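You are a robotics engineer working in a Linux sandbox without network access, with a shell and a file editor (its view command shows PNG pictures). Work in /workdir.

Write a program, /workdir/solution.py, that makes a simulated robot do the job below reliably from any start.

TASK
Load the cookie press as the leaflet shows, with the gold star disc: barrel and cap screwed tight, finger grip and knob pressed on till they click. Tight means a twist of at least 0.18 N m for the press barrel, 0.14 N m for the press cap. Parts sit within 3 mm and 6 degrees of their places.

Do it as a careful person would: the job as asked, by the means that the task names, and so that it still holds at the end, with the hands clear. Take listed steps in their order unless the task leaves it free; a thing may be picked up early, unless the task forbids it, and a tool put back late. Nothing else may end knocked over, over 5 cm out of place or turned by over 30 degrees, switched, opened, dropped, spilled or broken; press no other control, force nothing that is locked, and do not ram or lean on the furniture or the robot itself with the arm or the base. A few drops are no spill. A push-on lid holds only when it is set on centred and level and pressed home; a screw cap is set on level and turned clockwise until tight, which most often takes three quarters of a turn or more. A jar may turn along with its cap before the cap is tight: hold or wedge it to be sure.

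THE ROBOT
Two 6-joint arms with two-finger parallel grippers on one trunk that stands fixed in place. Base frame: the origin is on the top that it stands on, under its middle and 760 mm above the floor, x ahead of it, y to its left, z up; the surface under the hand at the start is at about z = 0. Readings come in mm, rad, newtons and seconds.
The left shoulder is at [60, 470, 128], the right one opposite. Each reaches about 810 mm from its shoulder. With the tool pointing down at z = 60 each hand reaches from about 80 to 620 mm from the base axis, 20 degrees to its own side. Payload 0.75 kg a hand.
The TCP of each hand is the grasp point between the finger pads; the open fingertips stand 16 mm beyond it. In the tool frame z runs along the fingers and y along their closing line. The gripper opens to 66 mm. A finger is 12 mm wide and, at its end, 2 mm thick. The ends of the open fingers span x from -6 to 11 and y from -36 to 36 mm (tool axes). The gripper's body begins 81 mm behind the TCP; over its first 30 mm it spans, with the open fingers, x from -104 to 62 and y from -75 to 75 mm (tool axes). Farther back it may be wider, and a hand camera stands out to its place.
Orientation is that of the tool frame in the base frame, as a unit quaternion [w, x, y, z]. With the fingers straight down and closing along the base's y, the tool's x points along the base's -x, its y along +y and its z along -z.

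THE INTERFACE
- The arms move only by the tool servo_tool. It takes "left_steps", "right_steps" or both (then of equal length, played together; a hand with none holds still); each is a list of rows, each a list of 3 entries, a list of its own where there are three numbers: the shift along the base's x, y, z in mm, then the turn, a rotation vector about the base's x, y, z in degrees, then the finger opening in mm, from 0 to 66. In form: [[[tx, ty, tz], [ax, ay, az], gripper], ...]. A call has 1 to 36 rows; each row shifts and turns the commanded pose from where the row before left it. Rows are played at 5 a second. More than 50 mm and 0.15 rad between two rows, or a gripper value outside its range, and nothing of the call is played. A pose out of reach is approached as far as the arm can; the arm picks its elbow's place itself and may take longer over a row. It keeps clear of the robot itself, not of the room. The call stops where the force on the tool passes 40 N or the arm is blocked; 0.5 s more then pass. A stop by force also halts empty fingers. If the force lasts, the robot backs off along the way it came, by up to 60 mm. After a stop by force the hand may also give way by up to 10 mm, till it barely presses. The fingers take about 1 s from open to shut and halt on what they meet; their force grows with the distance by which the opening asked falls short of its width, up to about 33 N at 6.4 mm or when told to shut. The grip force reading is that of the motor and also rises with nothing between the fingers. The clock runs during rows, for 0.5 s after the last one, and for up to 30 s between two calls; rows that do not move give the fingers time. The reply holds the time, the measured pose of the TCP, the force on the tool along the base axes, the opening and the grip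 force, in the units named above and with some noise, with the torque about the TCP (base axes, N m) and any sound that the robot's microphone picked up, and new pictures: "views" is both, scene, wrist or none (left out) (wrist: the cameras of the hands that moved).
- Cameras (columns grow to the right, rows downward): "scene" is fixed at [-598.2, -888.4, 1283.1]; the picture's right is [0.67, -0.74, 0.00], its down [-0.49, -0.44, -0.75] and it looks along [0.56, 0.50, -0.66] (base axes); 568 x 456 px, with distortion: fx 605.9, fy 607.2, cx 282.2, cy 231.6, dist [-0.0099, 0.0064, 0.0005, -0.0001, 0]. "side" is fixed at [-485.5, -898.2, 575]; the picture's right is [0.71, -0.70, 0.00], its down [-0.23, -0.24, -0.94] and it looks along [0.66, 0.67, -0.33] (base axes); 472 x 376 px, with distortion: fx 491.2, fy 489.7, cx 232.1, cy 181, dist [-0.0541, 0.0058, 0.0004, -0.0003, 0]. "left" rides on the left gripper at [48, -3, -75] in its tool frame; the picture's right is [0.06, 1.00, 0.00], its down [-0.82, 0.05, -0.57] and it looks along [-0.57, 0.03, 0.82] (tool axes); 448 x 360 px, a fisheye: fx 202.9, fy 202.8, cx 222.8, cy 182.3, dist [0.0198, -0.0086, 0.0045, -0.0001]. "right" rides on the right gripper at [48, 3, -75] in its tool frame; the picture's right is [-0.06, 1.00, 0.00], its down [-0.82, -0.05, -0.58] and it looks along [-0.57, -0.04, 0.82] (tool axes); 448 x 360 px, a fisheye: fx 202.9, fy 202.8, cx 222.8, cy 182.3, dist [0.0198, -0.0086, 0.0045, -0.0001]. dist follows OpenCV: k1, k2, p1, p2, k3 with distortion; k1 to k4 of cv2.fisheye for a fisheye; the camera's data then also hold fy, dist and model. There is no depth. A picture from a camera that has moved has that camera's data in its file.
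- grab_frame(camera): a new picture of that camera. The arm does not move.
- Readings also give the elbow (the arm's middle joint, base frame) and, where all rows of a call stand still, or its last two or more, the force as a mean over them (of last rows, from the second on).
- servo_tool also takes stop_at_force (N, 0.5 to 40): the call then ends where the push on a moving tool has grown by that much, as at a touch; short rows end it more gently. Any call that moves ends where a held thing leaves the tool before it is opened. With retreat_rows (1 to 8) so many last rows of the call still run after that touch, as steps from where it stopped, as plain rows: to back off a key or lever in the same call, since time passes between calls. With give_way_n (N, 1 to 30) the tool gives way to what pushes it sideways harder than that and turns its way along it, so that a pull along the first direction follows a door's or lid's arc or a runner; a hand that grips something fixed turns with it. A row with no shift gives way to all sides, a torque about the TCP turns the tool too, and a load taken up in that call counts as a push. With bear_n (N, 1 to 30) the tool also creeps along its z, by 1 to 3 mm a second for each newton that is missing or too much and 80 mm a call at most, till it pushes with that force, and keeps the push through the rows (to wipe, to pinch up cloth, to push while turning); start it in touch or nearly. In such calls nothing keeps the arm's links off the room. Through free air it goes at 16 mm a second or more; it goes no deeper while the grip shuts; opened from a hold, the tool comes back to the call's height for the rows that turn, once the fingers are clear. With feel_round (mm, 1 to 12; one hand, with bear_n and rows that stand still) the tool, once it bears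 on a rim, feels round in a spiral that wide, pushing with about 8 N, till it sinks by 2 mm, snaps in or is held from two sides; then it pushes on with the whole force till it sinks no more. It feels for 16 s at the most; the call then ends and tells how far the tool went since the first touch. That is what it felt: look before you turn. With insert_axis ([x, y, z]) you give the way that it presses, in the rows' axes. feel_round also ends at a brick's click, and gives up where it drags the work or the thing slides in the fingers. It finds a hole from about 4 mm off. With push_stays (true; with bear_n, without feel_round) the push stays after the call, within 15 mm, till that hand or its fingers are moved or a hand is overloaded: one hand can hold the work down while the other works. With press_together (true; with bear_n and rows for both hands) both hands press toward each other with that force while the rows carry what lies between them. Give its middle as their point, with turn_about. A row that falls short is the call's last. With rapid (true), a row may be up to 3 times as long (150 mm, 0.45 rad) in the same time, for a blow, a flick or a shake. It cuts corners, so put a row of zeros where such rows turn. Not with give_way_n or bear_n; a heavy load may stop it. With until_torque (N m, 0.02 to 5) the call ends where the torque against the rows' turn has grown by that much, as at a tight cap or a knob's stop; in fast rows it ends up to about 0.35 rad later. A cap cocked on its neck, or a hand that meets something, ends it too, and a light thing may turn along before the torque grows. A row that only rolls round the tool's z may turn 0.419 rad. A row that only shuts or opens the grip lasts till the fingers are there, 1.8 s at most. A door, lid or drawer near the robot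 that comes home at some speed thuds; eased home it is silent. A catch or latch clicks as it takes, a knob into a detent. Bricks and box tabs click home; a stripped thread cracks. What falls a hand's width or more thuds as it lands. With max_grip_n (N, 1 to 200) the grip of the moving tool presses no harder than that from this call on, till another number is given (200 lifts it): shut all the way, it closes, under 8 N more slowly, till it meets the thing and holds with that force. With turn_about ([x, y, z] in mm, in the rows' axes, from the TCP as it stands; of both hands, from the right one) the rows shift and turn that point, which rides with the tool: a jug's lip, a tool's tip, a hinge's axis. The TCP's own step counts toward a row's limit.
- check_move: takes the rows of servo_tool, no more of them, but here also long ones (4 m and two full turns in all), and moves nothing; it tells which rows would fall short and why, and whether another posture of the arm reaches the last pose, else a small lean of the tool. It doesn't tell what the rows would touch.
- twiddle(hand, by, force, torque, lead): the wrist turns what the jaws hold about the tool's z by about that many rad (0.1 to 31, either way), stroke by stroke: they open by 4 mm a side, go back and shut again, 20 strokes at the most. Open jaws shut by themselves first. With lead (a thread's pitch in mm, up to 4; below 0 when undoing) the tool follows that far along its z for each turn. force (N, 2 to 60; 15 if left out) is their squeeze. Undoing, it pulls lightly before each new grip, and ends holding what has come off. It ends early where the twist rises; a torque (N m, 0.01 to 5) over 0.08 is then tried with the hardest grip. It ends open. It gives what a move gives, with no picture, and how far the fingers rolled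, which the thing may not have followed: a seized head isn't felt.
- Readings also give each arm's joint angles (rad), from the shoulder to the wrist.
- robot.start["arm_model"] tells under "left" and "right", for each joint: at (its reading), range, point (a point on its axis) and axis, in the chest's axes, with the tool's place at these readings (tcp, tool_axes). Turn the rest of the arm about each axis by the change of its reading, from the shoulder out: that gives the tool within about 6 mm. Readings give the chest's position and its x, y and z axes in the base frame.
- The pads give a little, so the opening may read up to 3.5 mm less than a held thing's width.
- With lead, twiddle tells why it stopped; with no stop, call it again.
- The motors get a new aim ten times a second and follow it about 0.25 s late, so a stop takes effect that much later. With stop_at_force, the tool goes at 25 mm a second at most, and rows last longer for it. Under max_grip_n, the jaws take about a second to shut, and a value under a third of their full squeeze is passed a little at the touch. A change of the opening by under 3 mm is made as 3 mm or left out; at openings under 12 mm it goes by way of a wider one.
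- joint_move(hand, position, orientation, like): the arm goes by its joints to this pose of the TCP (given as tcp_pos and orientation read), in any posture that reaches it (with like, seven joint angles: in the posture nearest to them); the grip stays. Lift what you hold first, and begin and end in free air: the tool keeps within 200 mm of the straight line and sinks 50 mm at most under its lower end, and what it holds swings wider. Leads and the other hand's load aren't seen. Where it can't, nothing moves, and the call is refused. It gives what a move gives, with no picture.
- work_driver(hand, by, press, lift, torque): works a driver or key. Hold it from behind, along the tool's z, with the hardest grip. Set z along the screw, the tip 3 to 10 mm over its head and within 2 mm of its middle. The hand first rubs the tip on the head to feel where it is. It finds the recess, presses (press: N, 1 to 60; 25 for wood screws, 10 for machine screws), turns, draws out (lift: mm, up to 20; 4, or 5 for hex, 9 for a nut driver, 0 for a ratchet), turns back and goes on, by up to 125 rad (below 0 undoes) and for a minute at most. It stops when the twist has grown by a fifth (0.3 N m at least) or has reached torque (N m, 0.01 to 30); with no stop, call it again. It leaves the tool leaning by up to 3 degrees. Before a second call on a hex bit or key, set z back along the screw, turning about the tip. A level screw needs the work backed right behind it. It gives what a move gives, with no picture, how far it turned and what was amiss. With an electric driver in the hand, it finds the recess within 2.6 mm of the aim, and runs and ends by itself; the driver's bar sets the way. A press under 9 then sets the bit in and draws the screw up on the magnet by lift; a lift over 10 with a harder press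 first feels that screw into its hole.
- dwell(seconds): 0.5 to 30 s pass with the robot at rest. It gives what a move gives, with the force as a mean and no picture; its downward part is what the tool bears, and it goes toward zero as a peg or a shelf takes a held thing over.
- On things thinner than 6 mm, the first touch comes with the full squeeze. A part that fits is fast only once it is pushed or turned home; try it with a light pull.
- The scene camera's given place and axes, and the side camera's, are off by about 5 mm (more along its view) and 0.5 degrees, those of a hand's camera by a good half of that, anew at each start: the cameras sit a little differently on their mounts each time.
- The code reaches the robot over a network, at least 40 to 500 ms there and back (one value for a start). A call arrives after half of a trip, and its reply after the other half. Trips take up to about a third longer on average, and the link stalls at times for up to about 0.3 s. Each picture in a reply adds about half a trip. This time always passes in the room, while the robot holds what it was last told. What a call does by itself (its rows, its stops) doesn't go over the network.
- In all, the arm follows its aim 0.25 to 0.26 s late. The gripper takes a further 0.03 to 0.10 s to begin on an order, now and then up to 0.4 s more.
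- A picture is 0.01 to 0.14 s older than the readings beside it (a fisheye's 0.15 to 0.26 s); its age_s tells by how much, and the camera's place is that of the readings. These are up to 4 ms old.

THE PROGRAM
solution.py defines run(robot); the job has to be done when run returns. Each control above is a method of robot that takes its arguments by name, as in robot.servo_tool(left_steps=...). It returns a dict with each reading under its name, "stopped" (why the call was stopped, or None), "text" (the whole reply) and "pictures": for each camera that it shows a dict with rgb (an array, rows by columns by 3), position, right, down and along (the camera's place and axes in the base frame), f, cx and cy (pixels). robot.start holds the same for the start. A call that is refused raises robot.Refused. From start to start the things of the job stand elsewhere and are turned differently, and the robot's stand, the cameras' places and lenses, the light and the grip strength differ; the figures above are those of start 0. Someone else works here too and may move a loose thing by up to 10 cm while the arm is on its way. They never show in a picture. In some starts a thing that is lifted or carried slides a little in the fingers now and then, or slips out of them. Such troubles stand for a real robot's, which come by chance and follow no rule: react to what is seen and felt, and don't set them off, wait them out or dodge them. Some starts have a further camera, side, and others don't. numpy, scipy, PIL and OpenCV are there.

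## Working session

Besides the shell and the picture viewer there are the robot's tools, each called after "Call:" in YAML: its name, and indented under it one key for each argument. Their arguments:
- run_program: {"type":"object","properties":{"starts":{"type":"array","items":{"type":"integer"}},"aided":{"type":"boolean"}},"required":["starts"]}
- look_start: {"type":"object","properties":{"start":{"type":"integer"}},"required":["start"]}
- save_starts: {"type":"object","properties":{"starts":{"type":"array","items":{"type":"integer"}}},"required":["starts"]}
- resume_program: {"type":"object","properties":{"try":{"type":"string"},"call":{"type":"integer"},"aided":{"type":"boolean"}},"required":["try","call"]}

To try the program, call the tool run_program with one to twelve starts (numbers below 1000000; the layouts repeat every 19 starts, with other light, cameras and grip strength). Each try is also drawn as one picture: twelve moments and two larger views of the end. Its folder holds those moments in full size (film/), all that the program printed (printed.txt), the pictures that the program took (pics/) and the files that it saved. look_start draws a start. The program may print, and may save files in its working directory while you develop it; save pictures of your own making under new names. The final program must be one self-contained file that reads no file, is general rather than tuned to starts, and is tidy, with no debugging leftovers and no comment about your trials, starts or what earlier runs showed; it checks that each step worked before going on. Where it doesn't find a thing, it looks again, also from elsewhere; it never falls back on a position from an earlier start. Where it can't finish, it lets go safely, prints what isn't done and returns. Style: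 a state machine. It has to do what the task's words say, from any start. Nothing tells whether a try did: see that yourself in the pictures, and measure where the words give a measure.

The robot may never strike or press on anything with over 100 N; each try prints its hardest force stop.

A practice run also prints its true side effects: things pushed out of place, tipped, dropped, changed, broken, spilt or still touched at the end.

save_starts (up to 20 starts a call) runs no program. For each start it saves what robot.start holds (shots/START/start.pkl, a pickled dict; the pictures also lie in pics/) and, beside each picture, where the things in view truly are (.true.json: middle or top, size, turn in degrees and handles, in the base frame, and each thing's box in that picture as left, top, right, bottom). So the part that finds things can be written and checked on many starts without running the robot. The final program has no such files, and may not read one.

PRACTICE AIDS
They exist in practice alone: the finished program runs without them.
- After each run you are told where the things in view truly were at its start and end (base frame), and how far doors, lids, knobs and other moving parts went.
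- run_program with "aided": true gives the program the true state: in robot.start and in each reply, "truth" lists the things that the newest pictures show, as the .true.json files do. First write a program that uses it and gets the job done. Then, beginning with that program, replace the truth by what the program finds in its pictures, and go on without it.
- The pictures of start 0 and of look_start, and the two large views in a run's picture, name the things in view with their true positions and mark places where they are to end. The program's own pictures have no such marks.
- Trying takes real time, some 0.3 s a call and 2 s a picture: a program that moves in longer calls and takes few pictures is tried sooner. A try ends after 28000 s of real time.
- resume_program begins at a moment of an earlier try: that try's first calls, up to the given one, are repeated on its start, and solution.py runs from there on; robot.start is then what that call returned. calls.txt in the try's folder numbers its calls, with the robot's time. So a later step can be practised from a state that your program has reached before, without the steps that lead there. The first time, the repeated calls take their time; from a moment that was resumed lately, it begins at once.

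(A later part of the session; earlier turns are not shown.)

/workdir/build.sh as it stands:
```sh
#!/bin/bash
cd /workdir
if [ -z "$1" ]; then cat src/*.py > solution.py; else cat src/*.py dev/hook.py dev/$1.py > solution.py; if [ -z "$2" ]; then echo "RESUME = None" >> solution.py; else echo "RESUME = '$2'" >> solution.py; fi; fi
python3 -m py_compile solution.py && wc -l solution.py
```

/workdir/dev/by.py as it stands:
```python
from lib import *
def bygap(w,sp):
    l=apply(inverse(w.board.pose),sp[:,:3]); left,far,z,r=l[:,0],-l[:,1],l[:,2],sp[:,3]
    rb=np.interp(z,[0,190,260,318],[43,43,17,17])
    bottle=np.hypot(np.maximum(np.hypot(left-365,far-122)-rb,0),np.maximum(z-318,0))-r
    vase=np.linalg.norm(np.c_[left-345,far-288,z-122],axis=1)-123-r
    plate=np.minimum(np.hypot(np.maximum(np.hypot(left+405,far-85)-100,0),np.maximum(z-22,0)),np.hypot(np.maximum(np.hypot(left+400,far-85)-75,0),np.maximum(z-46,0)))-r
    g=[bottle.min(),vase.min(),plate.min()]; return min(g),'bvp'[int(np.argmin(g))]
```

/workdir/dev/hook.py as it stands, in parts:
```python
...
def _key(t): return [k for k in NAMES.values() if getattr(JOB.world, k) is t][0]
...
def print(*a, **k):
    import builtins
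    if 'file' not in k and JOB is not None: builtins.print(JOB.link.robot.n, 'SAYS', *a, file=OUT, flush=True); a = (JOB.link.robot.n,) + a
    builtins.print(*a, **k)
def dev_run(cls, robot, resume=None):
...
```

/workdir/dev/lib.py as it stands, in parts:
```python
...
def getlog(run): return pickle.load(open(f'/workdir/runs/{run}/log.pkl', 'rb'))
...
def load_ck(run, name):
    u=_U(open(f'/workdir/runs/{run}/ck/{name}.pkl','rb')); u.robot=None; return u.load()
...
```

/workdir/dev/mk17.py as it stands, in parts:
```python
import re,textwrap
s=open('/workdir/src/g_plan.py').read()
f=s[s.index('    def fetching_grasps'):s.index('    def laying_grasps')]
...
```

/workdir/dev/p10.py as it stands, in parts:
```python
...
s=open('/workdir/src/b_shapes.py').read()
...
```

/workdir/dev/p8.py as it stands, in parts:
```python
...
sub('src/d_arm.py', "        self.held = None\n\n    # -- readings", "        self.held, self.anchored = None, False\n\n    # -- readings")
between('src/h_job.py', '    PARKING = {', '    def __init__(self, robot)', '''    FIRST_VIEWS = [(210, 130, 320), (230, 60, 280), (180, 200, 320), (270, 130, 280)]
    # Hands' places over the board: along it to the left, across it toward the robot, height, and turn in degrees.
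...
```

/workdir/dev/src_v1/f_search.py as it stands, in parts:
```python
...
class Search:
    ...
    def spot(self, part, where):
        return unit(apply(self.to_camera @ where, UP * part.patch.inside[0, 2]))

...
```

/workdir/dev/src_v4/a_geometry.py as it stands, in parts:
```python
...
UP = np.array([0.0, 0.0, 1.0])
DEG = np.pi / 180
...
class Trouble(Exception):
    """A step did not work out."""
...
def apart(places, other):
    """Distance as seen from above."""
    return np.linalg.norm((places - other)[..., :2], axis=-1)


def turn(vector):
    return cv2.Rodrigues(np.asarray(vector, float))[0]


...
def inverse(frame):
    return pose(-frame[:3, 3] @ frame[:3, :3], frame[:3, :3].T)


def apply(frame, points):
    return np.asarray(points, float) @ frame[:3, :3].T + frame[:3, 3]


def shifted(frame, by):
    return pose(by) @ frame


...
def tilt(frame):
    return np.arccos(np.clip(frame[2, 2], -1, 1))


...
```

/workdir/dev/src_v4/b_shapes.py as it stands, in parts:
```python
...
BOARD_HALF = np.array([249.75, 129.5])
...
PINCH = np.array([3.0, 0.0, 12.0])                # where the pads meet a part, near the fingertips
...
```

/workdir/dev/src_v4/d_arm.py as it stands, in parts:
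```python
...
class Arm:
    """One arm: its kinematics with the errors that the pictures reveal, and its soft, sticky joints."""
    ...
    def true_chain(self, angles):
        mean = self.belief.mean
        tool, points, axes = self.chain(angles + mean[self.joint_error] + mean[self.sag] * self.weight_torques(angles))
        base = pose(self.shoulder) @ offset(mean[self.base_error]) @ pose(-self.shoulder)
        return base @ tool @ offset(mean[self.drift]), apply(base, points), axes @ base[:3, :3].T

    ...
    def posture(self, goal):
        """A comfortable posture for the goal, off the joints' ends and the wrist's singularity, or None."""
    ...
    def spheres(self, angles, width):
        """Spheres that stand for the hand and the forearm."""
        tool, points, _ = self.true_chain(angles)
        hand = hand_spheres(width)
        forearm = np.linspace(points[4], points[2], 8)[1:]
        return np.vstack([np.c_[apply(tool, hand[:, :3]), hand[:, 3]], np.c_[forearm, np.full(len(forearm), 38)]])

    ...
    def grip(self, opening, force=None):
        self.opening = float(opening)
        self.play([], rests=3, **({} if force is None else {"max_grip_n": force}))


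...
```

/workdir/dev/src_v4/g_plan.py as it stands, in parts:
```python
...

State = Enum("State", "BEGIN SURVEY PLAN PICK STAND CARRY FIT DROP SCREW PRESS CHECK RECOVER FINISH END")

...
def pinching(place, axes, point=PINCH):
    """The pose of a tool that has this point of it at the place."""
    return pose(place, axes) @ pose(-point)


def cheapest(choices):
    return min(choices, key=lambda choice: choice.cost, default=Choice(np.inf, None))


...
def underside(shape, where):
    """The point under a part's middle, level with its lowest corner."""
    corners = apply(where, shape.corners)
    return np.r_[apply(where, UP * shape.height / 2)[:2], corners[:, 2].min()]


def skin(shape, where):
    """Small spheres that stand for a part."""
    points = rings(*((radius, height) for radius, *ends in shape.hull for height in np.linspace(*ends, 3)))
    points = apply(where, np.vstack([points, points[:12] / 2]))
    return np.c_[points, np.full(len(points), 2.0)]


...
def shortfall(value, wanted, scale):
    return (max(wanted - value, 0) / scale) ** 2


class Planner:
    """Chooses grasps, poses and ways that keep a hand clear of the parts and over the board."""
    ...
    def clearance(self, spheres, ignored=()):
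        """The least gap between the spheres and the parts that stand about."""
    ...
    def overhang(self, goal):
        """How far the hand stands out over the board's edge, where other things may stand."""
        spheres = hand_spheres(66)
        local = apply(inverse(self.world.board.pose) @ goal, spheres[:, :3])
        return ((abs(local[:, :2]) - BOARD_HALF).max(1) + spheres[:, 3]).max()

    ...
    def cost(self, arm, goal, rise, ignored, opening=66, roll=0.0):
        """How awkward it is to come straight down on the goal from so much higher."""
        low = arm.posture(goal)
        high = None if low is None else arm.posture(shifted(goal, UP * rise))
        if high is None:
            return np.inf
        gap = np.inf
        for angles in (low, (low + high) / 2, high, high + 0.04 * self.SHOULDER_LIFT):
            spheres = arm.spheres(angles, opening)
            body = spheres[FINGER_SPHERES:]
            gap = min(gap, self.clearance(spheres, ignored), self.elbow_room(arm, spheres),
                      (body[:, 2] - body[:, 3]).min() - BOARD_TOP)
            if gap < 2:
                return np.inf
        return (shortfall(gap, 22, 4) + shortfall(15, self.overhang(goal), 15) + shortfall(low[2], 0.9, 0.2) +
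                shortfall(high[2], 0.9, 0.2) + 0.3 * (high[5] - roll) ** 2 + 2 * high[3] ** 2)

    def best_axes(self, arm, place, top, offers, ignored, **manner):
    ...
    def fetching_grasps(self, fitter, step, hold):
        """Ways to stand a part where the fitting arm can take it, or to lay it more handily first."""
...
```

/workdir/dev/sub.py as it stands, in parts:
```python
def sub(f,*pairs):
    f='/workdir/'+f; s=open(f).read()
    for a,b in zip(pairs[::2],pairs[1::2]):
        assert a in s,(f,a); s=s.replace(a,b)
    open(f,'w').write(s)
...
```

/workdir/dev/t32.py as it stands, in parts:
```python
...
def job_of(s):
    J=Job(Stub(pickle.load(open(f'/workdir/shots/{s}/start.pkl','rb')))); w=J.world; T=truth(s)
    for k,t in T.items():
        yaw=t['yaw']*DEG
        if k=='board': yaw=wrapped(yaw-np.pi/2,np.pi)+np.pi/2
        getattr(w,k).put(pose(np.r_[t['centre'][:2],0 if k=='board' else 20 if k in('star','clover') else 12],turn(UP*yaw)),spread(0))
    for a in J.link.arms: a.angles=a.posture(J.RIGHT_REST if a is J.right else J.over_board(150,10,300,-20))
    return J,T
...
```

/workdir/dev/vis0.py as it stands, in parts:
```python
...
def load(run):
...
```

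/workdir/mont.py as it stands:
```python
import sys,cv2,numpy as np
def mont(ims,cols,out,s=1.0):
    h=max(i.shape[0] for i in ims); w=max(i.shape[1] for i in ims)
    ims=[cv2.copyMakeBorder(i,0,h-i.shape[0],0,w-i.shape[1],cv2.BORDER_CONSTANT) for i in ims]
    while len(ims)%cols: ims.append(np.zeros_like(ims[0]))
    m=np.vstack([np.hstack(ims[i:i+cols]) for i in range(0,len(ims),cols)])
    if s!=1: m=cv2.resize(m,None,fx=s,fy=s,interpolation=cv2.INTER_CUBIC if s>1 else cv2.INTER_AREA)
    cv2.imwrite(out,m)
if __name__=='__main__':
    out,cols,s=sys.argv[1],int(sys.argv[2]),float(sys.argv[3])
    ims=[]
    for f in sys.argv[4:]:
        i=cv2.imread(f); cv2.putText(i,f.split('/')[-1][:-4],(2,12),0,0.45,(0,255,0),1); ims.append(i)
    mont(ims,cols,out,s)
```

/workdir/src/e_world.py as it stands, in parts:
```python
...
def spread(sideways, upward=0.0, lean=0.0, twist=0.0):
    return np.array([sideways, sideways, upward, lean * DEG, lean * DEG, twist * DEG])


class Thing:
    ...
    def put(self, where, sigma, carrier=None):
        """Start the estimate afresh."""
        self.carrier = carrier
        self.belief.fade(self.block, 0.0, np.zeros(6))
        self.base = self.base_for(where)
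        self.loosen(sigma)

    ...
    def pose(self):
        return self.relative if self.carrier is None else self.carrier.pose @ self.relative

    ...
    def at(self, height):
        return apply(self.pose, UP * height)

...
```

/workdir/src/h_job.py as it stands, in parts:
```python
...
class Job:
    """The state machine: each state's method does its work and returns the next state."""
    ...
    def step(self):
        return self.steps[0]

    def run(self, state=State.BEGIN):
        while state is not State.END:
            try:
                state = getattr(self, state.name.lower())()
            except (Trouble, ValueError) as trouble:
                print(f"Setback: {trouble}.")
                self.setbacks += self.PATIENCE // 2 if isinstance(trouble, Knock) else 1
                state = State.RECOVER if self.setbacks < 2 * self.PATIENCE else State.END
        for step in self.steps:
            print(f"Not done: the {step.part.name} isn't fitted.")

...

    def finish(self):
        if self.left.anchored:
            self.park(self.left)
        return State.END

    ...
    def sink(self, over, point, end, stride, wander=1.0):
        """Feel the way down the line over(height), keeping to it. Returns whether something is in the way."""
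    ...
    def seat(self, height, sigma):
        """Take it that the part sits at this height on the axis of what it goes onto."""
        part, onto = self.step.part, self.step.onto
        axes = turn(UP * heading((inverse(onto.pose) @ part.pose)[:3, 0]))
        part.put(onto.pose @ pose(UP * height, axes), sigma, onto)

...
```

```bash
cd /workdir/dev; cat > t50.py <<'E'
from by import *
J,st,T=load_ck('031_start118','95_PICK'); P=J.planner; step=J.step; p=step.part
print('part in board',fmt(apply(inverse(J.world.board.pose),p.place),0),fmt(apply(inverse(J.world.board.pose),p.at(115)),0))
def info(g):
    arm=g.arm; out=[]
    for G,rise in ((pinching(p.at(g.hold.height),g.picking),p.top+35-p.at(g.hold.height)[2]),(pinching(g.spot+UP*g.hold.height,g.placing),70)):
        q=[x for x in (arm.posture(G),arm.posture(shifted(G,UP*rise))) if x is not None]
        if not q: out.append('-'); continue
        sp=np.vstack([arm.spheres(x,66) for x in q]); out.append('over %.0f gap %.0f'%(P.overhang(G),(apart(sp[:,:3],np.array([345,463,0]))-43-sp[:,3])[sp[:,2]<260].min()))
    return '%s hold %d cost %.1f lean %.0f/%.0f | %s'%(arm.side,g.hold.height,g.cost,180-tilt(pose(axes=g.picking))/DEG,180-tilt(pose(axes=g.placing))/DEG,' | '.join(out))
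print('chosen',info(J.grasp))
gs=sorted((g for h in step.balances for g in P.fetching_grasps(J.left,step,h) if g.cost<np.inf),key=lambda g:g.cost)
for g in gs[:14]: print(info(g))
log=getlog('031_start118'); arm=J.left
for i in range(84,150):
    n,k,r=log[i]
    if n=='servo_tool':
        q=np.array(r['left_joint angles'])[Arm.JOINTS]; sp=arm.spheres(q,66); d=(apart(sp[:,:3],np.array([345,463,0]))-43-sp[:,3]); d[sp[:,2]>260]=999
        if d.min()<25: print(i,'gap %.0f sphere %d z %.0f over %.0f'%(d.min(),d.argmin(),sp[d.argmin(),2],P.overhang(arm.true_chain(q)[0])),r.get('heard',''))
        elif r.get('heard'): print(i,r['heard'])
E
OMP_NUM_THREADS=1 python3 t50.py
```

```text
part in board [128 -84 37] [238 -117 37]
chosen left hold 76 cost 44.4 lean 20/70 | over 94 gap -31 | over -3 gap 207
left hold 76 cost 44.4 lean 20/70 | over 94 gap -31 | over -3 gap 207
left hold 76 cost 44.7 lean 30/60 | over 106 gap -43 | over -22 gap 221
left hold 45 cost 48.0 lean 45/45 | over 31 gap 138 | over 44 gap 167
left hold 76 cost 55.2 lean 30/30 | over 93 gap -30 | over -39 gap 184
left hold 45 cost 55.4 lean 45/45 | over 31 gap 138 | over 10 gap 169
left hold 76 cost 58.0 lean 30/30 | over 93 gap -30 | over 6 gap 208
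left hold 76 cost 58.2 lean 40/50 | over 121 gap -56 | over -8 gap 215
left hold 76 cost 58.2 lean 30/30 | over 93 gap -30 | over -12 gap 175
left hold 45 cost 58.5 lean 45/45 | over 31 gap 138 | over 24 gap 179
left hold 76 cost 60.8 lean 40/50 | over 126 gap -59 | over -19 gap 221
left hold 45 cost 61.5 lean 45/45 | over 31 gap 138 | over 40 gap 231
left hold 76 cost 63.8 lean 30/30 | over 93 gap -30 | over 26 gap 196
left hold 76 cost 64.0 lean 30/30 | over 93 gap -30 | over -34 gap 162
left hold 76 cost 67.6 lean 30/30 | over 93 gap -30 | over 8 gap 167
96 gap -31 sphere 21 z 183 over 93 
98 gap -32 sphere 21 z 157 over 94 
100 gap -32 sphere 21 z 157 over 95 
101 gap -32 sphere 21 z 149 over 95 
102 gap -32 sphere 21 z 141 over 94 
103 gap -32 sphere 21 z 135 over 94 
104 gap -33 sphere 21 z 129 over 95 
105 gap -33 sphere 21 z 122 over 95 
106 gap -33 sphere 21 z 120 over 95 thud
108 gap -32 sphere 21 z 119 over 95 
110 gap -34 sphere 21 z 147 over 96 
112 gap -33 sphere 21 z 198 over 96 
```

```bash
cd /workdir/dev; cat > t51.py <<'E'
import t32,pickle,time
from by import *
import lib
LAY=pickle.load(open('lay.pkl','rb')); t32.truth=lambda s: LAY[s]
base=Planner.cost; EXTRA=[None]
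def cost(self,arm,goal,*a,**k):
    c=base(self,arm,goal,*a,**k)
    return c if EXTRA[0] is None or c==np.inf else c+shortfall(EXTRA[0][0],self.overhang(goal),EXTRA[0][1])
Planner.cost=cost
for seed in range(int(sys.argv[1]),240,2):
    R=np.random.default_rng(seed); J,T=t32.job_of(seed%19)
    if len(T)<10: continue
    key=['dough','barrel'][seed//2%2]; p=getattr(J.world,key); P=J.planner
    while J.step.part is not p: J.seat(J.step.seat,spread(0)); J.steps.pop(0)
    home=p.place
    for _ in range(500):
        a=R.uniform(0,6.3); spot=home+R.uniform(30,150)*np.array([np.cos(a),np.sin(a),0])
        o=(abs(apply(inverse(J.world.board.pose),spot)[:2])-BOARD_HALF).max(); spot[2]=12*(o<0)
        A=turn(UP*R.uniform(0,6.3))@turn([0,90*DEG,0]); p.put(pose(spot-underside(p.shape,pose(axes=A)),A),spread(0))
        sk=skin(p.shape,p.pose)
        if P.clearance(sk,[p])>0 and (o<-8 or 18<o<90) and apart(spot,0)>75 and bygap(J.world,sk)[0]>0: break
    res=[]
    for ex in (None,(45,6),(45,3)):
        EXTRA[0]=ex
        g=cheapest(g for h in J.step.balances for g in P.fetching_grasps(J.left,J.step,h))
        if g.cost==np.inf: res.append('inf'); break
        over,gap,cl=-99,999,999
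        for G,rise in ((pinching(p.at(g.hold.height),g.picking),p.top+35-p.at(g.hold.height)[2]),(pinching(g.spot+UP*g.hold.height,g.placing),70)):
            q=[x for x in (g.arm.posture(G),g.arm.posture(shifted(G,UP*rise))) if x is not None]
            if q:
                sp=np.vstack([g.arm.spheres(x,66) for x in q]); over=max(over,P.overhang(G)); gap=min(gap,bygap(J.world,sp)[0]); cl=min(cl,P.clearance(sp,[p]))
        lay=abs(g.picking[2,2]-g.placing[2,2])<1e-3 and abs(g.picking[2,0]-g.placing[2,0])<1e-3
        res.append('%s c%.0f o%.0f g%.0f cl%.0f'%('L' if lay else 'S',g.cost,over,gap,cl))
        if over<45: break
    print(seed,key,'%.0f'%o,'|',' | '.join(res),flush=True)
E
(OMP_NUM_THREADS=1 timeout 3000 python3 t51.py 0 > t51_0.txt 2>&1 & OMP_NUM_THREADS=1 timeout 3000 python3 t51.py 1 > t51_1.txt 2>&1 & wait); wc -l t51_?.txt
```

```text
Still running in the background as job /tmp/bash_jobs.1000/0990b225f7ad (pid 11480).
```

```bash
cd /workdir; cp -r src dev/src_v5; python3 - <<'E'
import sys; sys.path.insert(0,'/workdir/dev')
from sub import sub
sub('src/g_plan.py','CHECK RECOVER FINISH END")','CHECK RECOVER ABANDON FINISH END")')
sub('src/h_job.py','''                state = State.RECOVER if self.setbacks < 2 * self.PATIENCE else State.END
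''','''                if self.setbacks < 2 * self.PATIENCE:
                    state = State.RECOVER
                else:
                    state = State.END if state is State.ABANDON else State.ABANDON
''','''    def finish(self):
''','''    def abandon(self):
        """Where even recovering fails: lower the load until it rests on something, let go and lift the hand."""
        arm, part, start = self.arm, self.arm.held, self.arm.pose
        if part is not None:
            lowest = underside(part.shape, part.pose)[2]
            self.sink(lambda height: shifted(start, UP * (height - lowest)), PINCH, 0.0, 3.0, 3.0)
            top = part.top
            arm.grip(self.grasp.hold.opening)
            self.rise(arm, top + 40, 60)
        return State.END

    def finish(self):
''')
E
cat dev/e18.py | head -40; cat dev/e11.py; cat dev/t51_?.txt | wc -l; cat dev/t51_?.txt | grep -E "\|.*\|" | head -40
```

```text
def run(robot):
    R=np.random.default_rng(int(abs(sum(robot.start['left_tcp_pos']))*10))
    faults={k:R.uniform(0.1,1.3) for k in R.choice('barrel dough dough plunger cap grip knob'.split(),4,replace=False)} if RESUME is None else {}
    old=Job.carry
    def carry(s):
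        f=faults.pop(_key(s.step.part),None)
        if f:
            arm=s.arm; g=s.step.gates[0]; G=s.through(g,g.lead+30); s.rise(arm,arm.pose[2,3]+min(f,1)*(G[2,3]-arm.pose[2,3])+6)
            if f>1: arm.swing(s.planner.route(arm,G,40)[0])
            print('INJECT',s.step.part.name,fmt(s.step.part.place,0)); arm.grip(66); s.rise(arm,arm.pose[2,3]+30); arm.grip(0); s.watch_load()
        return old(s)
    Job.carry=carry
    dev_run(Job, robot, RESUME)
def run(robot):
    dev_run(Job, robot, RESUME)
41
8 dough -9 | L c24 o51 g53 cl41 | L c25 o51 g53 cl41 | L c28 o51 g53 cl41
20 dough 35 | L c45 o86 g64 cl18 | L c92 o86 g64 cl18 | L c234 o86 g64 cl18
28 dough -14 | S c21 o72 g121 cl25 | L c34 o61 g54 cl28 | L c56 o60 g53 cl29
30 barrel -53 | S c22 o74 g-16 cl18 | L c21 o45 g23 cl13 | L c21 o45 g23 cl13
32 dough 38 | L c40 o83 g-11 cl79 | L c81 o83 g-11 cl79 | L c201 o83 g-11 cl79
40 dough -120 | S c19 o59 g75 cl11 | S c24 o59 g75 cl11 | S c28 o40 g49 cl4
44 dough -12 | L c23 o57 g24 cl61 | L c27 o57 g24 cl61 | L c39 o57 g24 cl61
3 barrel -16 | S c23 o78 g104 cl29 | L c31 o59 g50 cl17 | L c45 o55 g49 cl10
7 barrel 58 | L c75 o110 g-10 cl22 | L c194 o110 g-10 cl22 | L c546 o110 g-10 cl22
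11 barrel -12 | L c29 o65 g39 cl23 | L c37 o42 g68 cl6
13 dough -31 | S c20 o68 g42 cl21 | L c20 o36 g86 cl23
27 barrel -16 | S c18 o61 g65 cl20 | S c25 o61 g65 cl20 | S c45 o61 g65 cl20
47 barrel 42 | S c44 o103 g-33 cl20 | L c137 o101 g-32 cl35 | L c395 o101 g-32 cl35
49 dough 23 | L c33 o76 g52 cl23 | L c60 o76 g52 cl23 | L c140 o76 g52 cl23
```

```bash
cd /workdir/dev; for i in $(seq 56); do [ -f /tmp/bash_jobs.1000/0990b225f7ad/rc ] && break; sleep 10; done; python3 - <<'E'
import re
rows=[l for f in ('t51_0.txt','t51_1.txt') for l in open(f)]
print(len(rows),'inf',sum('inf' in l for l in rows))
for name,sel in (('on board',lambda o:o<0),('off board',lambda o:o>0)):
    R=[l for l in rows if 'inf' not in l and sel(float(l.split()[2]))]
    for v in range(3):
        P=[l.split('|')[1:] for l in R]; P=[p[min(v,len(p)-1)] for p in P]
        g=[float(re.search(r' g(-?\d+)',p)[1]) for p in P]; cl=[float(re.search(r'cl(-?\d+)',p)[1]) for p in P]
        print(name,len(R),'variant',v,'hits',sum(x<3 for x in g),'near',sum(x<15 for x in g),'tight',sum(x<8 for x in cl),'lay',sum('L' in p for p in P))
for l in rows:
    if re.search(r' g(-\d+|\d) ',l): print(l.strip())
E
```

```text
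120 inf 1
on board 99 variant 0 hits 2 near 5 tight 7 lay 51
on board 99 variant 1 hits 0 near 3 tight 8 lay 60
on board 99 variant 2 hits 0 near 3 tight 9 lay 63
off board 20 variant 0 hits 5 near 6 tight 0 lay 13
off board 20 variant 1 hits 4 near 5 tight 0 lay 15
off board 20 variant 2 hits 5 near 5 tight 0 lay 15
30 barrel -53 | S c22 o74 g-16 cl18 | L c21 o45 g23 cl13 | L c21 o45 g23 cl13
32 dough 38 | L c40 o83 g-11 cl79 | L c81 o83 g-11 cl79 | L c201 o83 g-11 cl79
118 barrel 61 | S c65 o128 g8 cl44 | S c257 o128 g8 cl44 | S c822 o127 g-6 cl44
134 barrel 34 | S c53 o118 g-19 cl21 | L c178 o107 g103 cl28 | L c501 o107 g103 cl28
146 barrel -11 | S c90 o135 g0 cl6 | L c290 o129 g6 cl4 | L c877 o129 g6 cl4
7 barrel 58 | L c75 o110 g-10 cl22 | L c194 o110 g-10 cl22 | L c546 o110 g-10 cl22
47 barrel 42 | S c44 o103 g-33 cl20 | L c137 o101 g-32 cl35 | L c395 o101 g-32 cl35
157 dough 80 | L c86 o140 g-18 cl51 | L c335 o140 g-18 cl51 | L c1082 o140 g-18 cl51
```

```bash
cd /workdir/dev; cat sim.py | cut -c1-240; (OMP_NUM_THREADS=1 timeout 560 python3 sim.py 0 19 2 > simA0.txt 2>&1 & OMP_NUM_THREADS=1 timeout 560 python3 sim.py 1 19 2 > simA1.txt 2>&1 & wait); cat simA?.txt | cut -c1-220 | head -40
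```

```text
import os,sys,collections,pickle,glob,time
import t32, lib
from lib import *
from t32 import job_of
if not os.path.exists('/workdir/dev/lay.pkl'):
    LAY={}
    for f in sorted(glob.glob('/workdir/runs/019*/log.pkl')+glob.glob('/workdir/runs/021*/log.pkl')):
        s=int(f.split('start')[1].split('/')[0])%19; T=truthof(pickle.load(open(f,'rb')))
        if len(T)==10: LAY[s]=T
    print('from runs',sorted(LAY))
    for s in range(19):
        if s not in LAY: LAY[s]=t32.truth(s)
    pickle.dump(LAY,open('/workdir/dev/lay.pkl','wb'))
LAY=pickle.load(open('/workdir/dev/lay.pkl','rb')); t32.truth=lambda s: LAY[s]
S=dict(J=None,least=99,travel=False)
def terms(P,arm,angles):
    sp=arm.spheres(angles,arm.width)
    if arm.held is not None: sp=np.vstack([sp, skin(arm.held.shape, arm.true_chain(angles)[0] @ arm.held.relative)])
    per={KEY[p.name]:P.clearance(sp,[q for q in P.world.parts if q is not p]) for p in P.world.known_parts if p is not arm.held}
    k=min(per,key=per.get)
    return '%s %.0f elbow %.0f ground %.0f'%(k,per[k],P.elbow_room(arm,sp),(sp[:,2]-sp[:,3]).min()-BOARD_TOP)
def follow(s,path):
    if S['travel']:
        r=[S['J'].planner.room(s,a) for a in path]; S['least']=min([S['least']]+r)
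        if min(r)<8: i=int(np.argmin(r)); OUT.append('{%s %d/%d %s at %s}'%(s.side,i,len(r),terms(S['J'].planner,s,path[i]),fmt(s.true_chain(path[i])[0][:3,3],0)))
    s.angles=path[-1]
Arm.follow=follow; Arm.play=lambda *a,**k:None
def grip(s,o,f=None):
    J=S['J']; s.link.reading[s.side+'_gripper_width']=o or (9 if J.bracing and s is J.right else J.grasp.hold.width)
Arm.grip=grip
Arm.creep=lambda s,g,p: setattr(s,'angles',s.reach(g,s.angles))
Job.look=lambda s,arm: {p:1 for p in s.world.parts}
def sink(s,over,point,end,*a):
    s.arm.angles=s.arm.reach(over(max(end,-14 if s.step.ending is not State.DROP else -99)),s.arm.angles); return False
Job.sink=sink
_t=Job.travel
def travel(s,*a):
    S['travel']=True
    try: _t(s,*a)
    finally: S['travel']=False
Job.travel=travel
Job.survey=lambda s: State.PLAN
def stroke(s): s.arm.angles=s.arm.angles.copy(); s.arm.angles[5]=R.uniform(-2.6,2.6); return True
Job.turn_stroke=stroke; Job.ease_off=lambda s:None
_p=Job.press
def press(s): s.link.heard='snap'; return _p(s)
Job.press=press
_c=Job.check
def check(s):
    s.seat(s.step.seat,spread(0)); n=s.step.part.name[:4]; r=_c(s); OUT.append('%s:%.0f/r%.0f'%(n,s.grasp.cost,S['least'])); S['least']=99; return r
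Job.check=check
_pl=Job.plan
def plan(s):
    if s.steps and s.step.part is S.get('victim'):
        p=S.pop('victim'); p=s.world.foot if R.random()<float(os.environ.get('FOOT',.15)) else p
        for _ in range(200):
            a=R.uniform(0,6.3); P=shifted(p.pose,R.uniform(60,100)*np.array([np.cos(a),np.sin(a),0]))@pose(axes=turn(UP*R.uniform(-.5,.5)))
            loc=apply(inverse(s.world.board.pose),P[:3,3])[:2]
            if s.planner.clearance(skin(p.shape,P),[p]+(s.world.press if p is s.world.foot else []))>8 and (abs(loc)<BOARD_HALF-20).all():
                if p.shape is DISC: P[2,3]=12
                p.put(P,spread(0)); OUT.append('MOVE %s %s'%(p.name,fmt(P[:2,3],0))); break
    if s.steps and s.step.part is S.get('drop'):
        p=S.pop('drop'); home=p.place
        for _ in range(200):
            a=R.uniform(0,6.3); spot=home+R.uniform(20,150 if p.shape is KNOB else 80)*np.array([np.cos(a),np.sin(a),0])
            out=(abs(apply(inverse(s.world.board.pose),spot)[:2])-BOARD_HALF).max(); spot[2]=12*(out<0)
            d=R.choice([d for x in p.rests for d in x.tilts][1:]); lay(p,spot,d,R.uniform(0,6.3))
            if s.planner.clearance(skin(p.shape,p.pose),[p])>0 and not -8<out<18 and out<90 and apart(spot,0)>75: OUT.append('DROP %s t%d out%d'%(fmt(spot[:2],0),d,out)); break
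    return _pl(s)
Job.plan=plan
_s=Job.stand
def stand(s):
    OUT.append('STAND-'+s.arm.side); p=s.step.part; lose=p.lose; got=[]; p.lose=lambda:got.append(p.pose)
    try: r=_s(s)
    finally: del p.lose
    P=got[0]; t=tilt(P)/DEG; rest=0 if p.shape is CAP and t<62 else min([d for x in p.rests for d in x.tilts],key=lambda d:abs(d-t)); OUT.append('t%.0f>%d@%s c%.0f'%(t,rest,fmt(s.grasp.spot[:2],0),s.grasp.cost))
    lay(p,s.grasp.spot,rest,heading(P[:3,2]) if rest else heading(P[:3,0])); return r
def lay(p,spot,deg,yaw):
    A=turn(UP*yaw)@turn([0,deg*DEG,0]); p.put(pose(spot-underside(p.shape,pose(axes=A)),A),spread(0))
Job.stand=stand
lib.print=lambda *a,**k: OUT.append('<'+' '.join(a)+'>')
import builtins,traceback
_ti=Trouble.__init__
def ti(s,*a): _ti(s,*a); OUT.append("@"+">".join(f.name for f in traceback.extract_stack()[2:-1]))
Trouble.__init__=ti
_f=Planner.fetching_grasps
def fg(P,*a):
    g=list(_f(P,*a)); p=a[1].part; h=a[2]
    if os.environ.get('TAB') and cheapest(g).cost==np.inf and S['J'].setbacks<2:
      for arm in P.world.arms:
        for side in (-1,1):
            o=[]
            for lean in range(-60,70,15):
                G=pinching(p.at(h.height),tool_axes(heading(p.pose[:3,2]*side),lean*DEG)); q=arm.posture(G)
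                if q is None: o.append('--'); continue
                sp=arm.spheres(q,h.opening); per={KEY[x.name]:P.clearance(sp,[r for r in P.world.parts if r is not x]) for x in P.world.known_parts if x is not p}; k=min(per,key=per.get)
                o.append('%s%.0f/%.0f'%(k[:2],per[k],P.cost(arm,G,60,[p],h.opening)))
            builtins.print(h.height,arm.side,side,*o)
    OUT.append('fetch? '+' '.join('%s %.0f'%(a.side,cheapest(x for x in g if x.arm is a).cost) for a in P.world.arms)); return g
Planner.fetching_grasps=fg
_r=Planner.route
def route(P,arm,goal,l):
    try: return _r(P,arm,goal,l)
    except Trouble:
        if os.environ.get('WHY'):
            St=P.stops(arm,goal); builtins.print(len(St),'yaw %.0f lean %.0f'%(heading(-goal[:3,0])/DEG,180-tilt(goal)/DEG))
            for s in St[:2]: builtins.print('  ',fmt(s.place,0),fmt(s.angles,2),'room %.1f'%s.room,terms(P,arm,s.angles))
            for s in St[2:]: builtins.print('    ',fmt(s.place,0),'%.0f'%s.room,'from start %.0f to goal %.0f'%(P.hazard(arm,St[0],s),P.hazard(arm,s,St[1]))) if s.place[1]<St[1].place[1]+90 else None
            for l in (.1,.2,.3,.4,.5): a=St[1].angles-[0,l,0,0,0,0]; builtins.print(l,fmt(arm.true_chain(a)[0][:3,3],0),terms(P,arm,a))
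            sys.exit()
        raise
Planner.route=route
for seed in range(*map(int,sys.argv[1:4])):
    R=np.random.default_rng(seed); J,T=job_of(seed%19); S['J']=J; OUT=[]; t0=time.time()
    if len(T)<10: continue
    for a in J.link.arms: a.anchored=True
    S['victim']=J.steps[R.integers(7)].part if seed>=19 else None
    if os.environ.get('DROP'):
        S['victim']=None; S['drop']=getattr(J.world,os.environ['DROP'])
        while J.step.part is not S['drop']: J.seat(J.step.seat,spread(0)); J.steps.pop(0)
        del J.steps[1:]; J.left.angles=J.left.posture(J.over_board(150,10,300,-20))
    J.run(State.PLAN)
    builtins.print(seed,'%.0fs'%(time.time()-t0),*[o for i,o in enumerate(OUT) if o not in OUT[:i] and 'Not done' not in o],'LEFT %d'%len(J.steps) if J.steps else '',flush=True)
0 42s star:0/r27 barr:0/r21 doug:0/r19 plun:4/r21 cap:1/r20 fing:12/r13 knob:2/r19 
2 49s star:0/r26 barr:0/r21 doug:0/r22 plun:2/r20 cap:0/r24 fing:14/r11 knob:3/r18 
4 55s star:0/r27 barr:0/r21 doug:0/r22 plun:0/r20 cap:0/r23 fing:14/r12 knob:0/r20 
6 54s star:0/r26 barr:0/r21 doug:0/r22 plun:0/r20 cap:0/r19 fing:13/r12 knob:0/r18 
8 55s star:0/r26 barr:0/r21 doug:0/r22 plun:0/r18 cap:0/r18 fing:13/r12 knob:0/r20 
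14 52s star:0/r26 barr:0/r21 doug:0/r18 plun:0/r20 cap:0/r22 fing:13/r12 knob:0/r19 
16 49s star:0/r26 barr:0/r20 doug:0/r19 plun:1/r18 cap:0/r19 fing:13/r12 knob:0/r21 
1 53s star:0/r28 barr:0/r21 doug:0/r22 plun:2/r19 cap:0/r26 fing:14/r11 knob:3/r21 
3 53s star:0/r27 barr:0/r21 doug:0/r22 plun:2/r20 cap:0/r22 fing:13/r12 knob:3/r20 
5 49s star:0/r27 barr:0/r21 doug:0/r19 plun:3/r21 cap:0/r19 fing:13/r12 knob:1/r19 
7 42s star:0/r26 barr:0/r21 doug:0/r20 plun:4/r21 cap:1/r20 fing:14/r11 knob:2/r19 
9 48s star:0/r26 barr:0/r21 doug:0/r19 plun:2/r20 cap:0/r21 fing:13/r12 knob:1/r24 
11 56s star:0/r26 barr:0/r21 doug:0/r19 plun:0/r21 cap:0/r21 fing:14/r11 knob:0/r21 
13 52s star:1/r26 barr:0/r21 doug:0/r22 plun:0/r20 cap:0/r23 fing:13/r11 knob:0/r21 
```

```bash
cd /workdir; python3 - <<'E'
import sys; sys.path.insert(0,'/workdir/dev')
from sub import sub
sub('src/g_plan.py','''        return (shortfall(gap, 22, 4) + shortfall(15, self.overhang(goal), 15) + shortfall(low[2], 0.9, 0.2) +
                shortfall(high[2], 0.9, 0.2) + 0.3 * (high[5] - roll) ** 2 + 2 * high[3] ** 2)
''','''        overhang = self.overhang(goal)
        risk = shortfall(gap, 22, 4) + shortfall(15, overhang, 15) + shortfall(45, overhang, 6)
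        stretch = shortfall(low[2], 0.9, 0.2) + shortfall(high[2], 0.9, 0.2)
        return risk + stretch + 0.3 * (high[5] - roll) ** 2 + 2 * high[3] ** 2
''')
E
cd dev; (OMP_NUM_THREADS=1 timeout 560 python3 sim.py 0 19 2 > simB0.txt 2>&1 & OMP_NUM_THREADS=1 timeout 560 python3 sim.py 1 19 2 > simB1.txt 2>&1 & wait); diff <(cat simA?.txt | cut -d' ' -f1,3-) <(cat simB?.txt | cut -d' ' -f1,3-) && echo same $(cat simB?.txt | wc -l)
cat > e19.py <<'E'
def run(robot):
    victim='barrel' if int(abs(sum(robot.start['left_tcp_pos']))*10)%2 else 'star'
    old=Job.carry
    def carry(s):
        if _key(s.step.part)==victim: raise Trouble('injected')
        return old(s)
    def stand(s): s.setbacks+=7; raise Trouble('injected in stand')
    Job.carry=carry; Job.stand=stand
    dev_run(Job, robot, RESUME)
E
cd ..; ./build.sh e19
```

```text
same 14
2155 solution.py
```

Call:
run_program:
  starts: [150,151,152]
  aided: true

```text
start 150: the program ran to its end; ended at 86 s after 49 calls; force stops 0; side effects: none; picture: runs/034_start150/film.png
truly, at the start (base frame, mm): cookie press foot middle [190.0, 40.0, 26.0], turned -80.0 degrees; star disc middle [109.0, 127.0, 21.0], turned -80.0 degrees; dough log middle [205.0, 245.0, 51.0], turned -80.0 degrees; press plunger middle [290.0, -70.0, 66.0], turned -80.0 degrees; press barrel middle [249.0, 167.0, 70.0], turned -80.0 degrees; press cap middle [160.0, -77.0, 26.0], turned -80.0 degrees; finger grip middle [293.0, 58.0, 18.0], turned -80.0 degrees; plunger knob middle [265.0, -155.0, 28.0], turned -80.0 degrees; wire bail middle [277.0, 419.0, 299.0], turned to 0.0 degrees (shut 0.0, open 115.0); bottle stopper middle [277.0, 419.0, 305.0], turned 30.0 degrees; beach stone middle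 [413.0, 452.0, 160.0], turned -141.0 degrees; beach stone middle [422.0, 406.0, 162.0], turned 56.0 degrees; beach stone middle [455.0, 366.0, 162.0], turned 120.0 degrees; beach stone middle [448.0, 481.0, 149.0], turned -41.0 degrees; beach stone middle [456.0, 396.0, 145.0], turned -95.0 degrees; beach stone middle [421.0, 346.0, 145.0], turned 170.0 degrees
truly, at the end (base frame, mm): cookie press foot middle [190.0, 40.0, 26.0], turned -80.0 degrees; star disc middle [109.0, 127.0, 21.0], turned -80.0 degrees; dough log middle [205.0, 245.0, 51.0], turned -80.0 degrees; press plunger middle [290.0, -70.0, 66.0], turned -80.0 degrees; press barrel middle [249.0, 167.0, 70.0], turned -80.0 degrees; press cap middle [160.0, -77.0, 26.0], turned -80.0 degrees; finger grip middle [293.0, 58.0, 18.0], turned -80.0 degrees; plunger knob middle [265.0, -155.0, 28.0], turned -80.0 degrees; clover disc middle [93.0, 215.0, 21.0], turned -80.0 degrees; baking board middle [210.0, 43.0, 10.0], turned -80.0 degrees; orange half middle [353.0, -392.0, 28.0], turned 11.0 degrees; orange half middle [340.0, -323.0, 28.0], turned 11.0 degrees; fruit plate middle [366.0, -354.0, 11.0], turned 11.0 degrees; orange half middle [406.0, -346.0, 28.0], turned 11.0 degrees; cup of rice middle [407.0, -519.0, 26.0], turned 11.0 degrees; glass water bottle middle [277.0, 419.0, 153.0], turned 30.0 degrees
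truly, parts that move: wire bail turns from 0 (shut) to 115 (open) degrees: 0 at the start, 0 to 0 on the way, 0 at the end
28 Setback: injected.
30 Setback: injected in stand.
32 Setback: injected in stand.
34 Setback: injected in stand.
36 Setback: injected in stand.
49 Not done: the star disc isn't fitted.
49 Not done: the barrel isn't fitted.
49 Not done: the dough isn't fitted.
49 Not done: the plunger isn't fitted.
49 Not done: the cap isn't fitted.
49 Not done: the finger grip isn't fitted.
49 Not done: the knob isn't fitted.

start 151: the program ran to its end; ended at 73 s after 50 calls; force stops 0; side effects: none; picture: runs/034_start151/film.png
truly, at the start (base frame, mm): cookie press foot middle [198.0, 115.0, 26.0], turned -87.0 degrees; star disc middle [128.0, 212.0, 21.0], turned -87.0 degrees; dough log middle [238.0, 318.0, 51.0], turned -87.0 degrees; press plunger middle [284.0, -6.0, 66.0], turned -87.0 degrees; press barrel middle [272.0, 234.0, 70.0], turned -87.0 degrees; press cap middle [153.0, 3.0, 26.0], turned -87.0 degrees; finger grip middle [303.0, 121.0, 18.0], turned -87.0 degrees; plunger knob middle [248.0, -87.0, 28.0], turned -87.0 degrees; wire bail middle [321.0, 475.0, 299.0], turned to 0.0 degrees (shut 0.0, open 115.0); cream jug middle [502.0, -551.0, 73.0], turned -156.0 degrees; cup of rice middle [337.0, -471.0, 26.0], turned 4.0 degrees; walnut middle [341.0, -621.0, 23.0], turned 94.0 degrees; walnut middle [303.0, -603.0, 23.0], turned -146.0 degrees; orange half middle [298.0, -338.0, 28.0], turned 4.0 degrees; orange half middle [357.0, -300.0, 28.0], turned 4.0 degrees; nut bowl middle [317.0, -623.0, 21.0], turned 4.0 degrees
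truly, at the end (base frame, mm): cookie press foot middle [198.0, 115.0, 26.0], turned -87.0 degrees; star disc middle [128.0, 212.0, 21.0], turned -88.0 degrees; dough log middle [238.0, 318.0, 51.0], turned -87.0 degrees; press plunger middle [284.0, -6.0, 66.0], turned -87.0 degrees; press barrel middle [272.0, 234.0, 70.0], turned -87.0 degrees; press cap middle [153.0, 3.0, 26.0], turned -87.0 degrees; finger grip middle [303.0, 121.0, 18.0], turned -87.0 degrees; plunger knob middle [248.0, -87.0, 28.0], turned -87.0 degrees; clover disc middle [123.0, 302.0, 21.0], turned -87.0 degrees; baking board middle [218.0, 116.0, 10.0], turned -87.0 degrees; orange half middle [298.0, -338.0, 28.0], turned 4.0 degrees; cup of rice middle [337.0, -471.0, 26.0], turned 4.0 degrees; orange half middle [294.0, -269.0, 28.0], turned 4.0 degrees; fruit plate middle [316.0, -302.0, 11.0], turned 4.0 degrees; orange half middle [357.0, -300.0, 28.0], turned 4.0 degrees; walnut middle [303.0, -603.0, 23.0], turned -146.0 degrees
truly, parts that move: wire bail turns from 0 (shut) to 115 (open) degrees: 0 at the start, 0 to 0 on the way, 0 at the end
29 Setback: injected.
31 Setback: injected in stand.
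33 Setback: injected in stand.
35 Setback: injected in stand.
37 Setback: injected in stand.
50 Not done: the star disc isn't fitted.
50 Not done: the barrel isn't fitted.
50 Not done: the dough isn't fitted.
50 Not done: the plunger isn't fitted.
50 Not done: the cap isn't fitted.
50 Not done: the finger grip isn't fitted.
50 Not done: the knob isn't fitted.

start 152: the program ran to its end; ended at 79 s after 49 calls; force stops 0; side effects: none; picture: runs/034_start152/film.png
truly, at the start (base frame, mm): cookie press foot middle [212.0, 17.0, 26.0], turned -97.0 degrees; star disc middle [161.0, 125.0, 21.0], turned -97.0 degrees; dough log middle [288.0, 209.0, 51.0], turned -97.0 degrees; press plunger middle [276.0, -117.0, 66.0], turned -97.0 degrees; press barrel middle [307.0, 121.0, 70.0], turned -97.0 degrees; press cap middle [149.0, -85.0, 26.0], turned -97.0 degrees; finger grip middle [317.0, 4.0, 18.0], turned -97.0 degrees; plunger knob middle [226.0, -191.0, 28.0], turned -97.0 degrees; glass water bottle middle [402.0, 380.0, 153.0], turned 15.0 degrees; beach stone middle [538.0, 329.0, 162.0], turned 41.0 degrees; baking board middle [232.0, 15.0, 10.0], turned -97.0 degrees; beach stone middle [542.0, 375.0, 160.0], turned -156.0 degrees; glass globe vase middle [568.0, 325.0, 122.0], turned -5.0 degrees; clover disc middle [172.0, 214.0, 21.0], turned -97.0 degrees; beach stone middle [584.0, 394.0, 149.0], turned -57.0 degrees; beach stone middle [620.0, 366.0, 152.0], turned -174.0 degrees
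truly, at the end (base frame, mm): cookie press foot middle [212.0, 17.0, 26.0], turned -97.0 degrees; star disc middle [161.0, 126.0, 21.0], turned -99.0 degrees; dough log middle [288.0, 209.0, 51.0], turned -97.0 degrees; press plunger middle [276.0, -117.0, 66.0], turned -97.0 degrees; press barrel middle [307.0, 121.0, 70.0], turned -97.0 degrees; press cap middle [149.0, -85.0, 26.0], turned -97.0 degrees; finger grip middle [317.0, 4.0, 18.0], turned -97.0 degrees; plunger knob middle [226.0, -191.0, 28.0], turned -97.0 degrees; clover disc middle [172.0, 214.0, 21.0], turned -97.0 degrees; baking board middle [232.0, 15.0, 10.0], turned -97.0 degrees; orange half middle [253.0, -419.0, 28.0], turned -5.0 degrees; orange half middle [317.0, -390.0, 28.0], turned -5.0 degrees; orange half middle [260.0, -350.0, 28.0], turned -5.0 degrees; fruit plate middle [276.0, -386.0, 11.0], turned -5.0 degrees; cup of rice middle [271.0, -557.0, 26.0], turned -5.0 degrees; juice glass middle [541.0, -371.0, 54.0], turned -95.0 degrees
28 Setback: injected.
30 Setback: injected in stand.
32 Setback: injected in stand.
34 Setback: injected in stand.
36 Setback: injected in stand.
49 Not done: the star disc isn't fitted.
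49 Not done: the barrel isn't fitted.
49 Not done: the dough isn't fitted.
49 Not done: the plunger isn't fitted.
49 Not done: the cap isn't fitted.
49 Not done: the finger grip isn't fitted.
49 Not done: the knob isn't fitted.
```

```bash
cd /workdir; ./build.sh; awk 'length>120{print "long: "FNR}' solution.py; grep -n -i -E "open\(|pickle|truth|debug|inject|RESUME|dev_run" solution.py; diff dev/final_v1.py solution.py; cp solution.py dev/final_v2.py; md5sum solution.py
```

```text
2036 solution.py
1175c1175
< State = Enum("State", "BEGIN SURVEY PLAN PICK STAND CARRY FIT DROP SCREW PRESS CHECK RECOVER FINISH END")
---
> State = Enum("State", "BEGIN SURVEY PLAN PICK STAND CARRY FIT DROP SCREW PRESS CHECK RECOVER ABANDON FINISH END")
1318,1319c1318,1321
<         return (shortfall(gap, 22, 4) + shortfall(15, self.overhang(goal), 15) + shortfall(low[2], 0.9, 0.2) +
<                 shortfall(high[2], 0.9, 0.2) + 0.3 * (high[5] - roll) ** 2 + 2 * high[3] ** 2)
---
>         overhang = self.overhang(goal)
>         risk = shortfall(gap, 22, 4) + shortfall(15, overhang, 15) + shortfall(45, overhang, 6)
>         stretch = shortfall(low[2], 0.9, 0.2) + shortfall(high[2], 0.9, 0.2)
>         return risk + stretch + 0.3 * (high[5] - roll) ** 2 + 2 * high[3] ** 2
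1526c1528,1531
<                 state = State.RECOVER if self.setbacks < 2 * self.PATIENCE else State.END
---
>                 if self.setbacks < 2 * self.PATIENCE:
>                     state = State.RECOVER
>                 else:
>                     state = State.END if state is State.ABANDON else State.ABANDON
1744a1750,1760
> 
>     def abandon(self):
>         """Where even recovering fails: lower the load until it rests on something, let go and lift the hand."""
>         arm, part, start = self.arm, self.arm.held, self.arm.pose
>         if part is not None:
>             lowest = underside(part.shape, part.pose)[2]
>             self.sink(lambda height: shifted(start, UP * (height - lowest)), PINCH, 0.0, 3.0, 3.0)
>             top = part.top
>             arm.grip(self.grasp.hold.opening)
>             self.rise(arm, top + 40, 60)
>         return State.END
56c07540d6bc5a00bd8fa19dbbefa83a  solution.py
```

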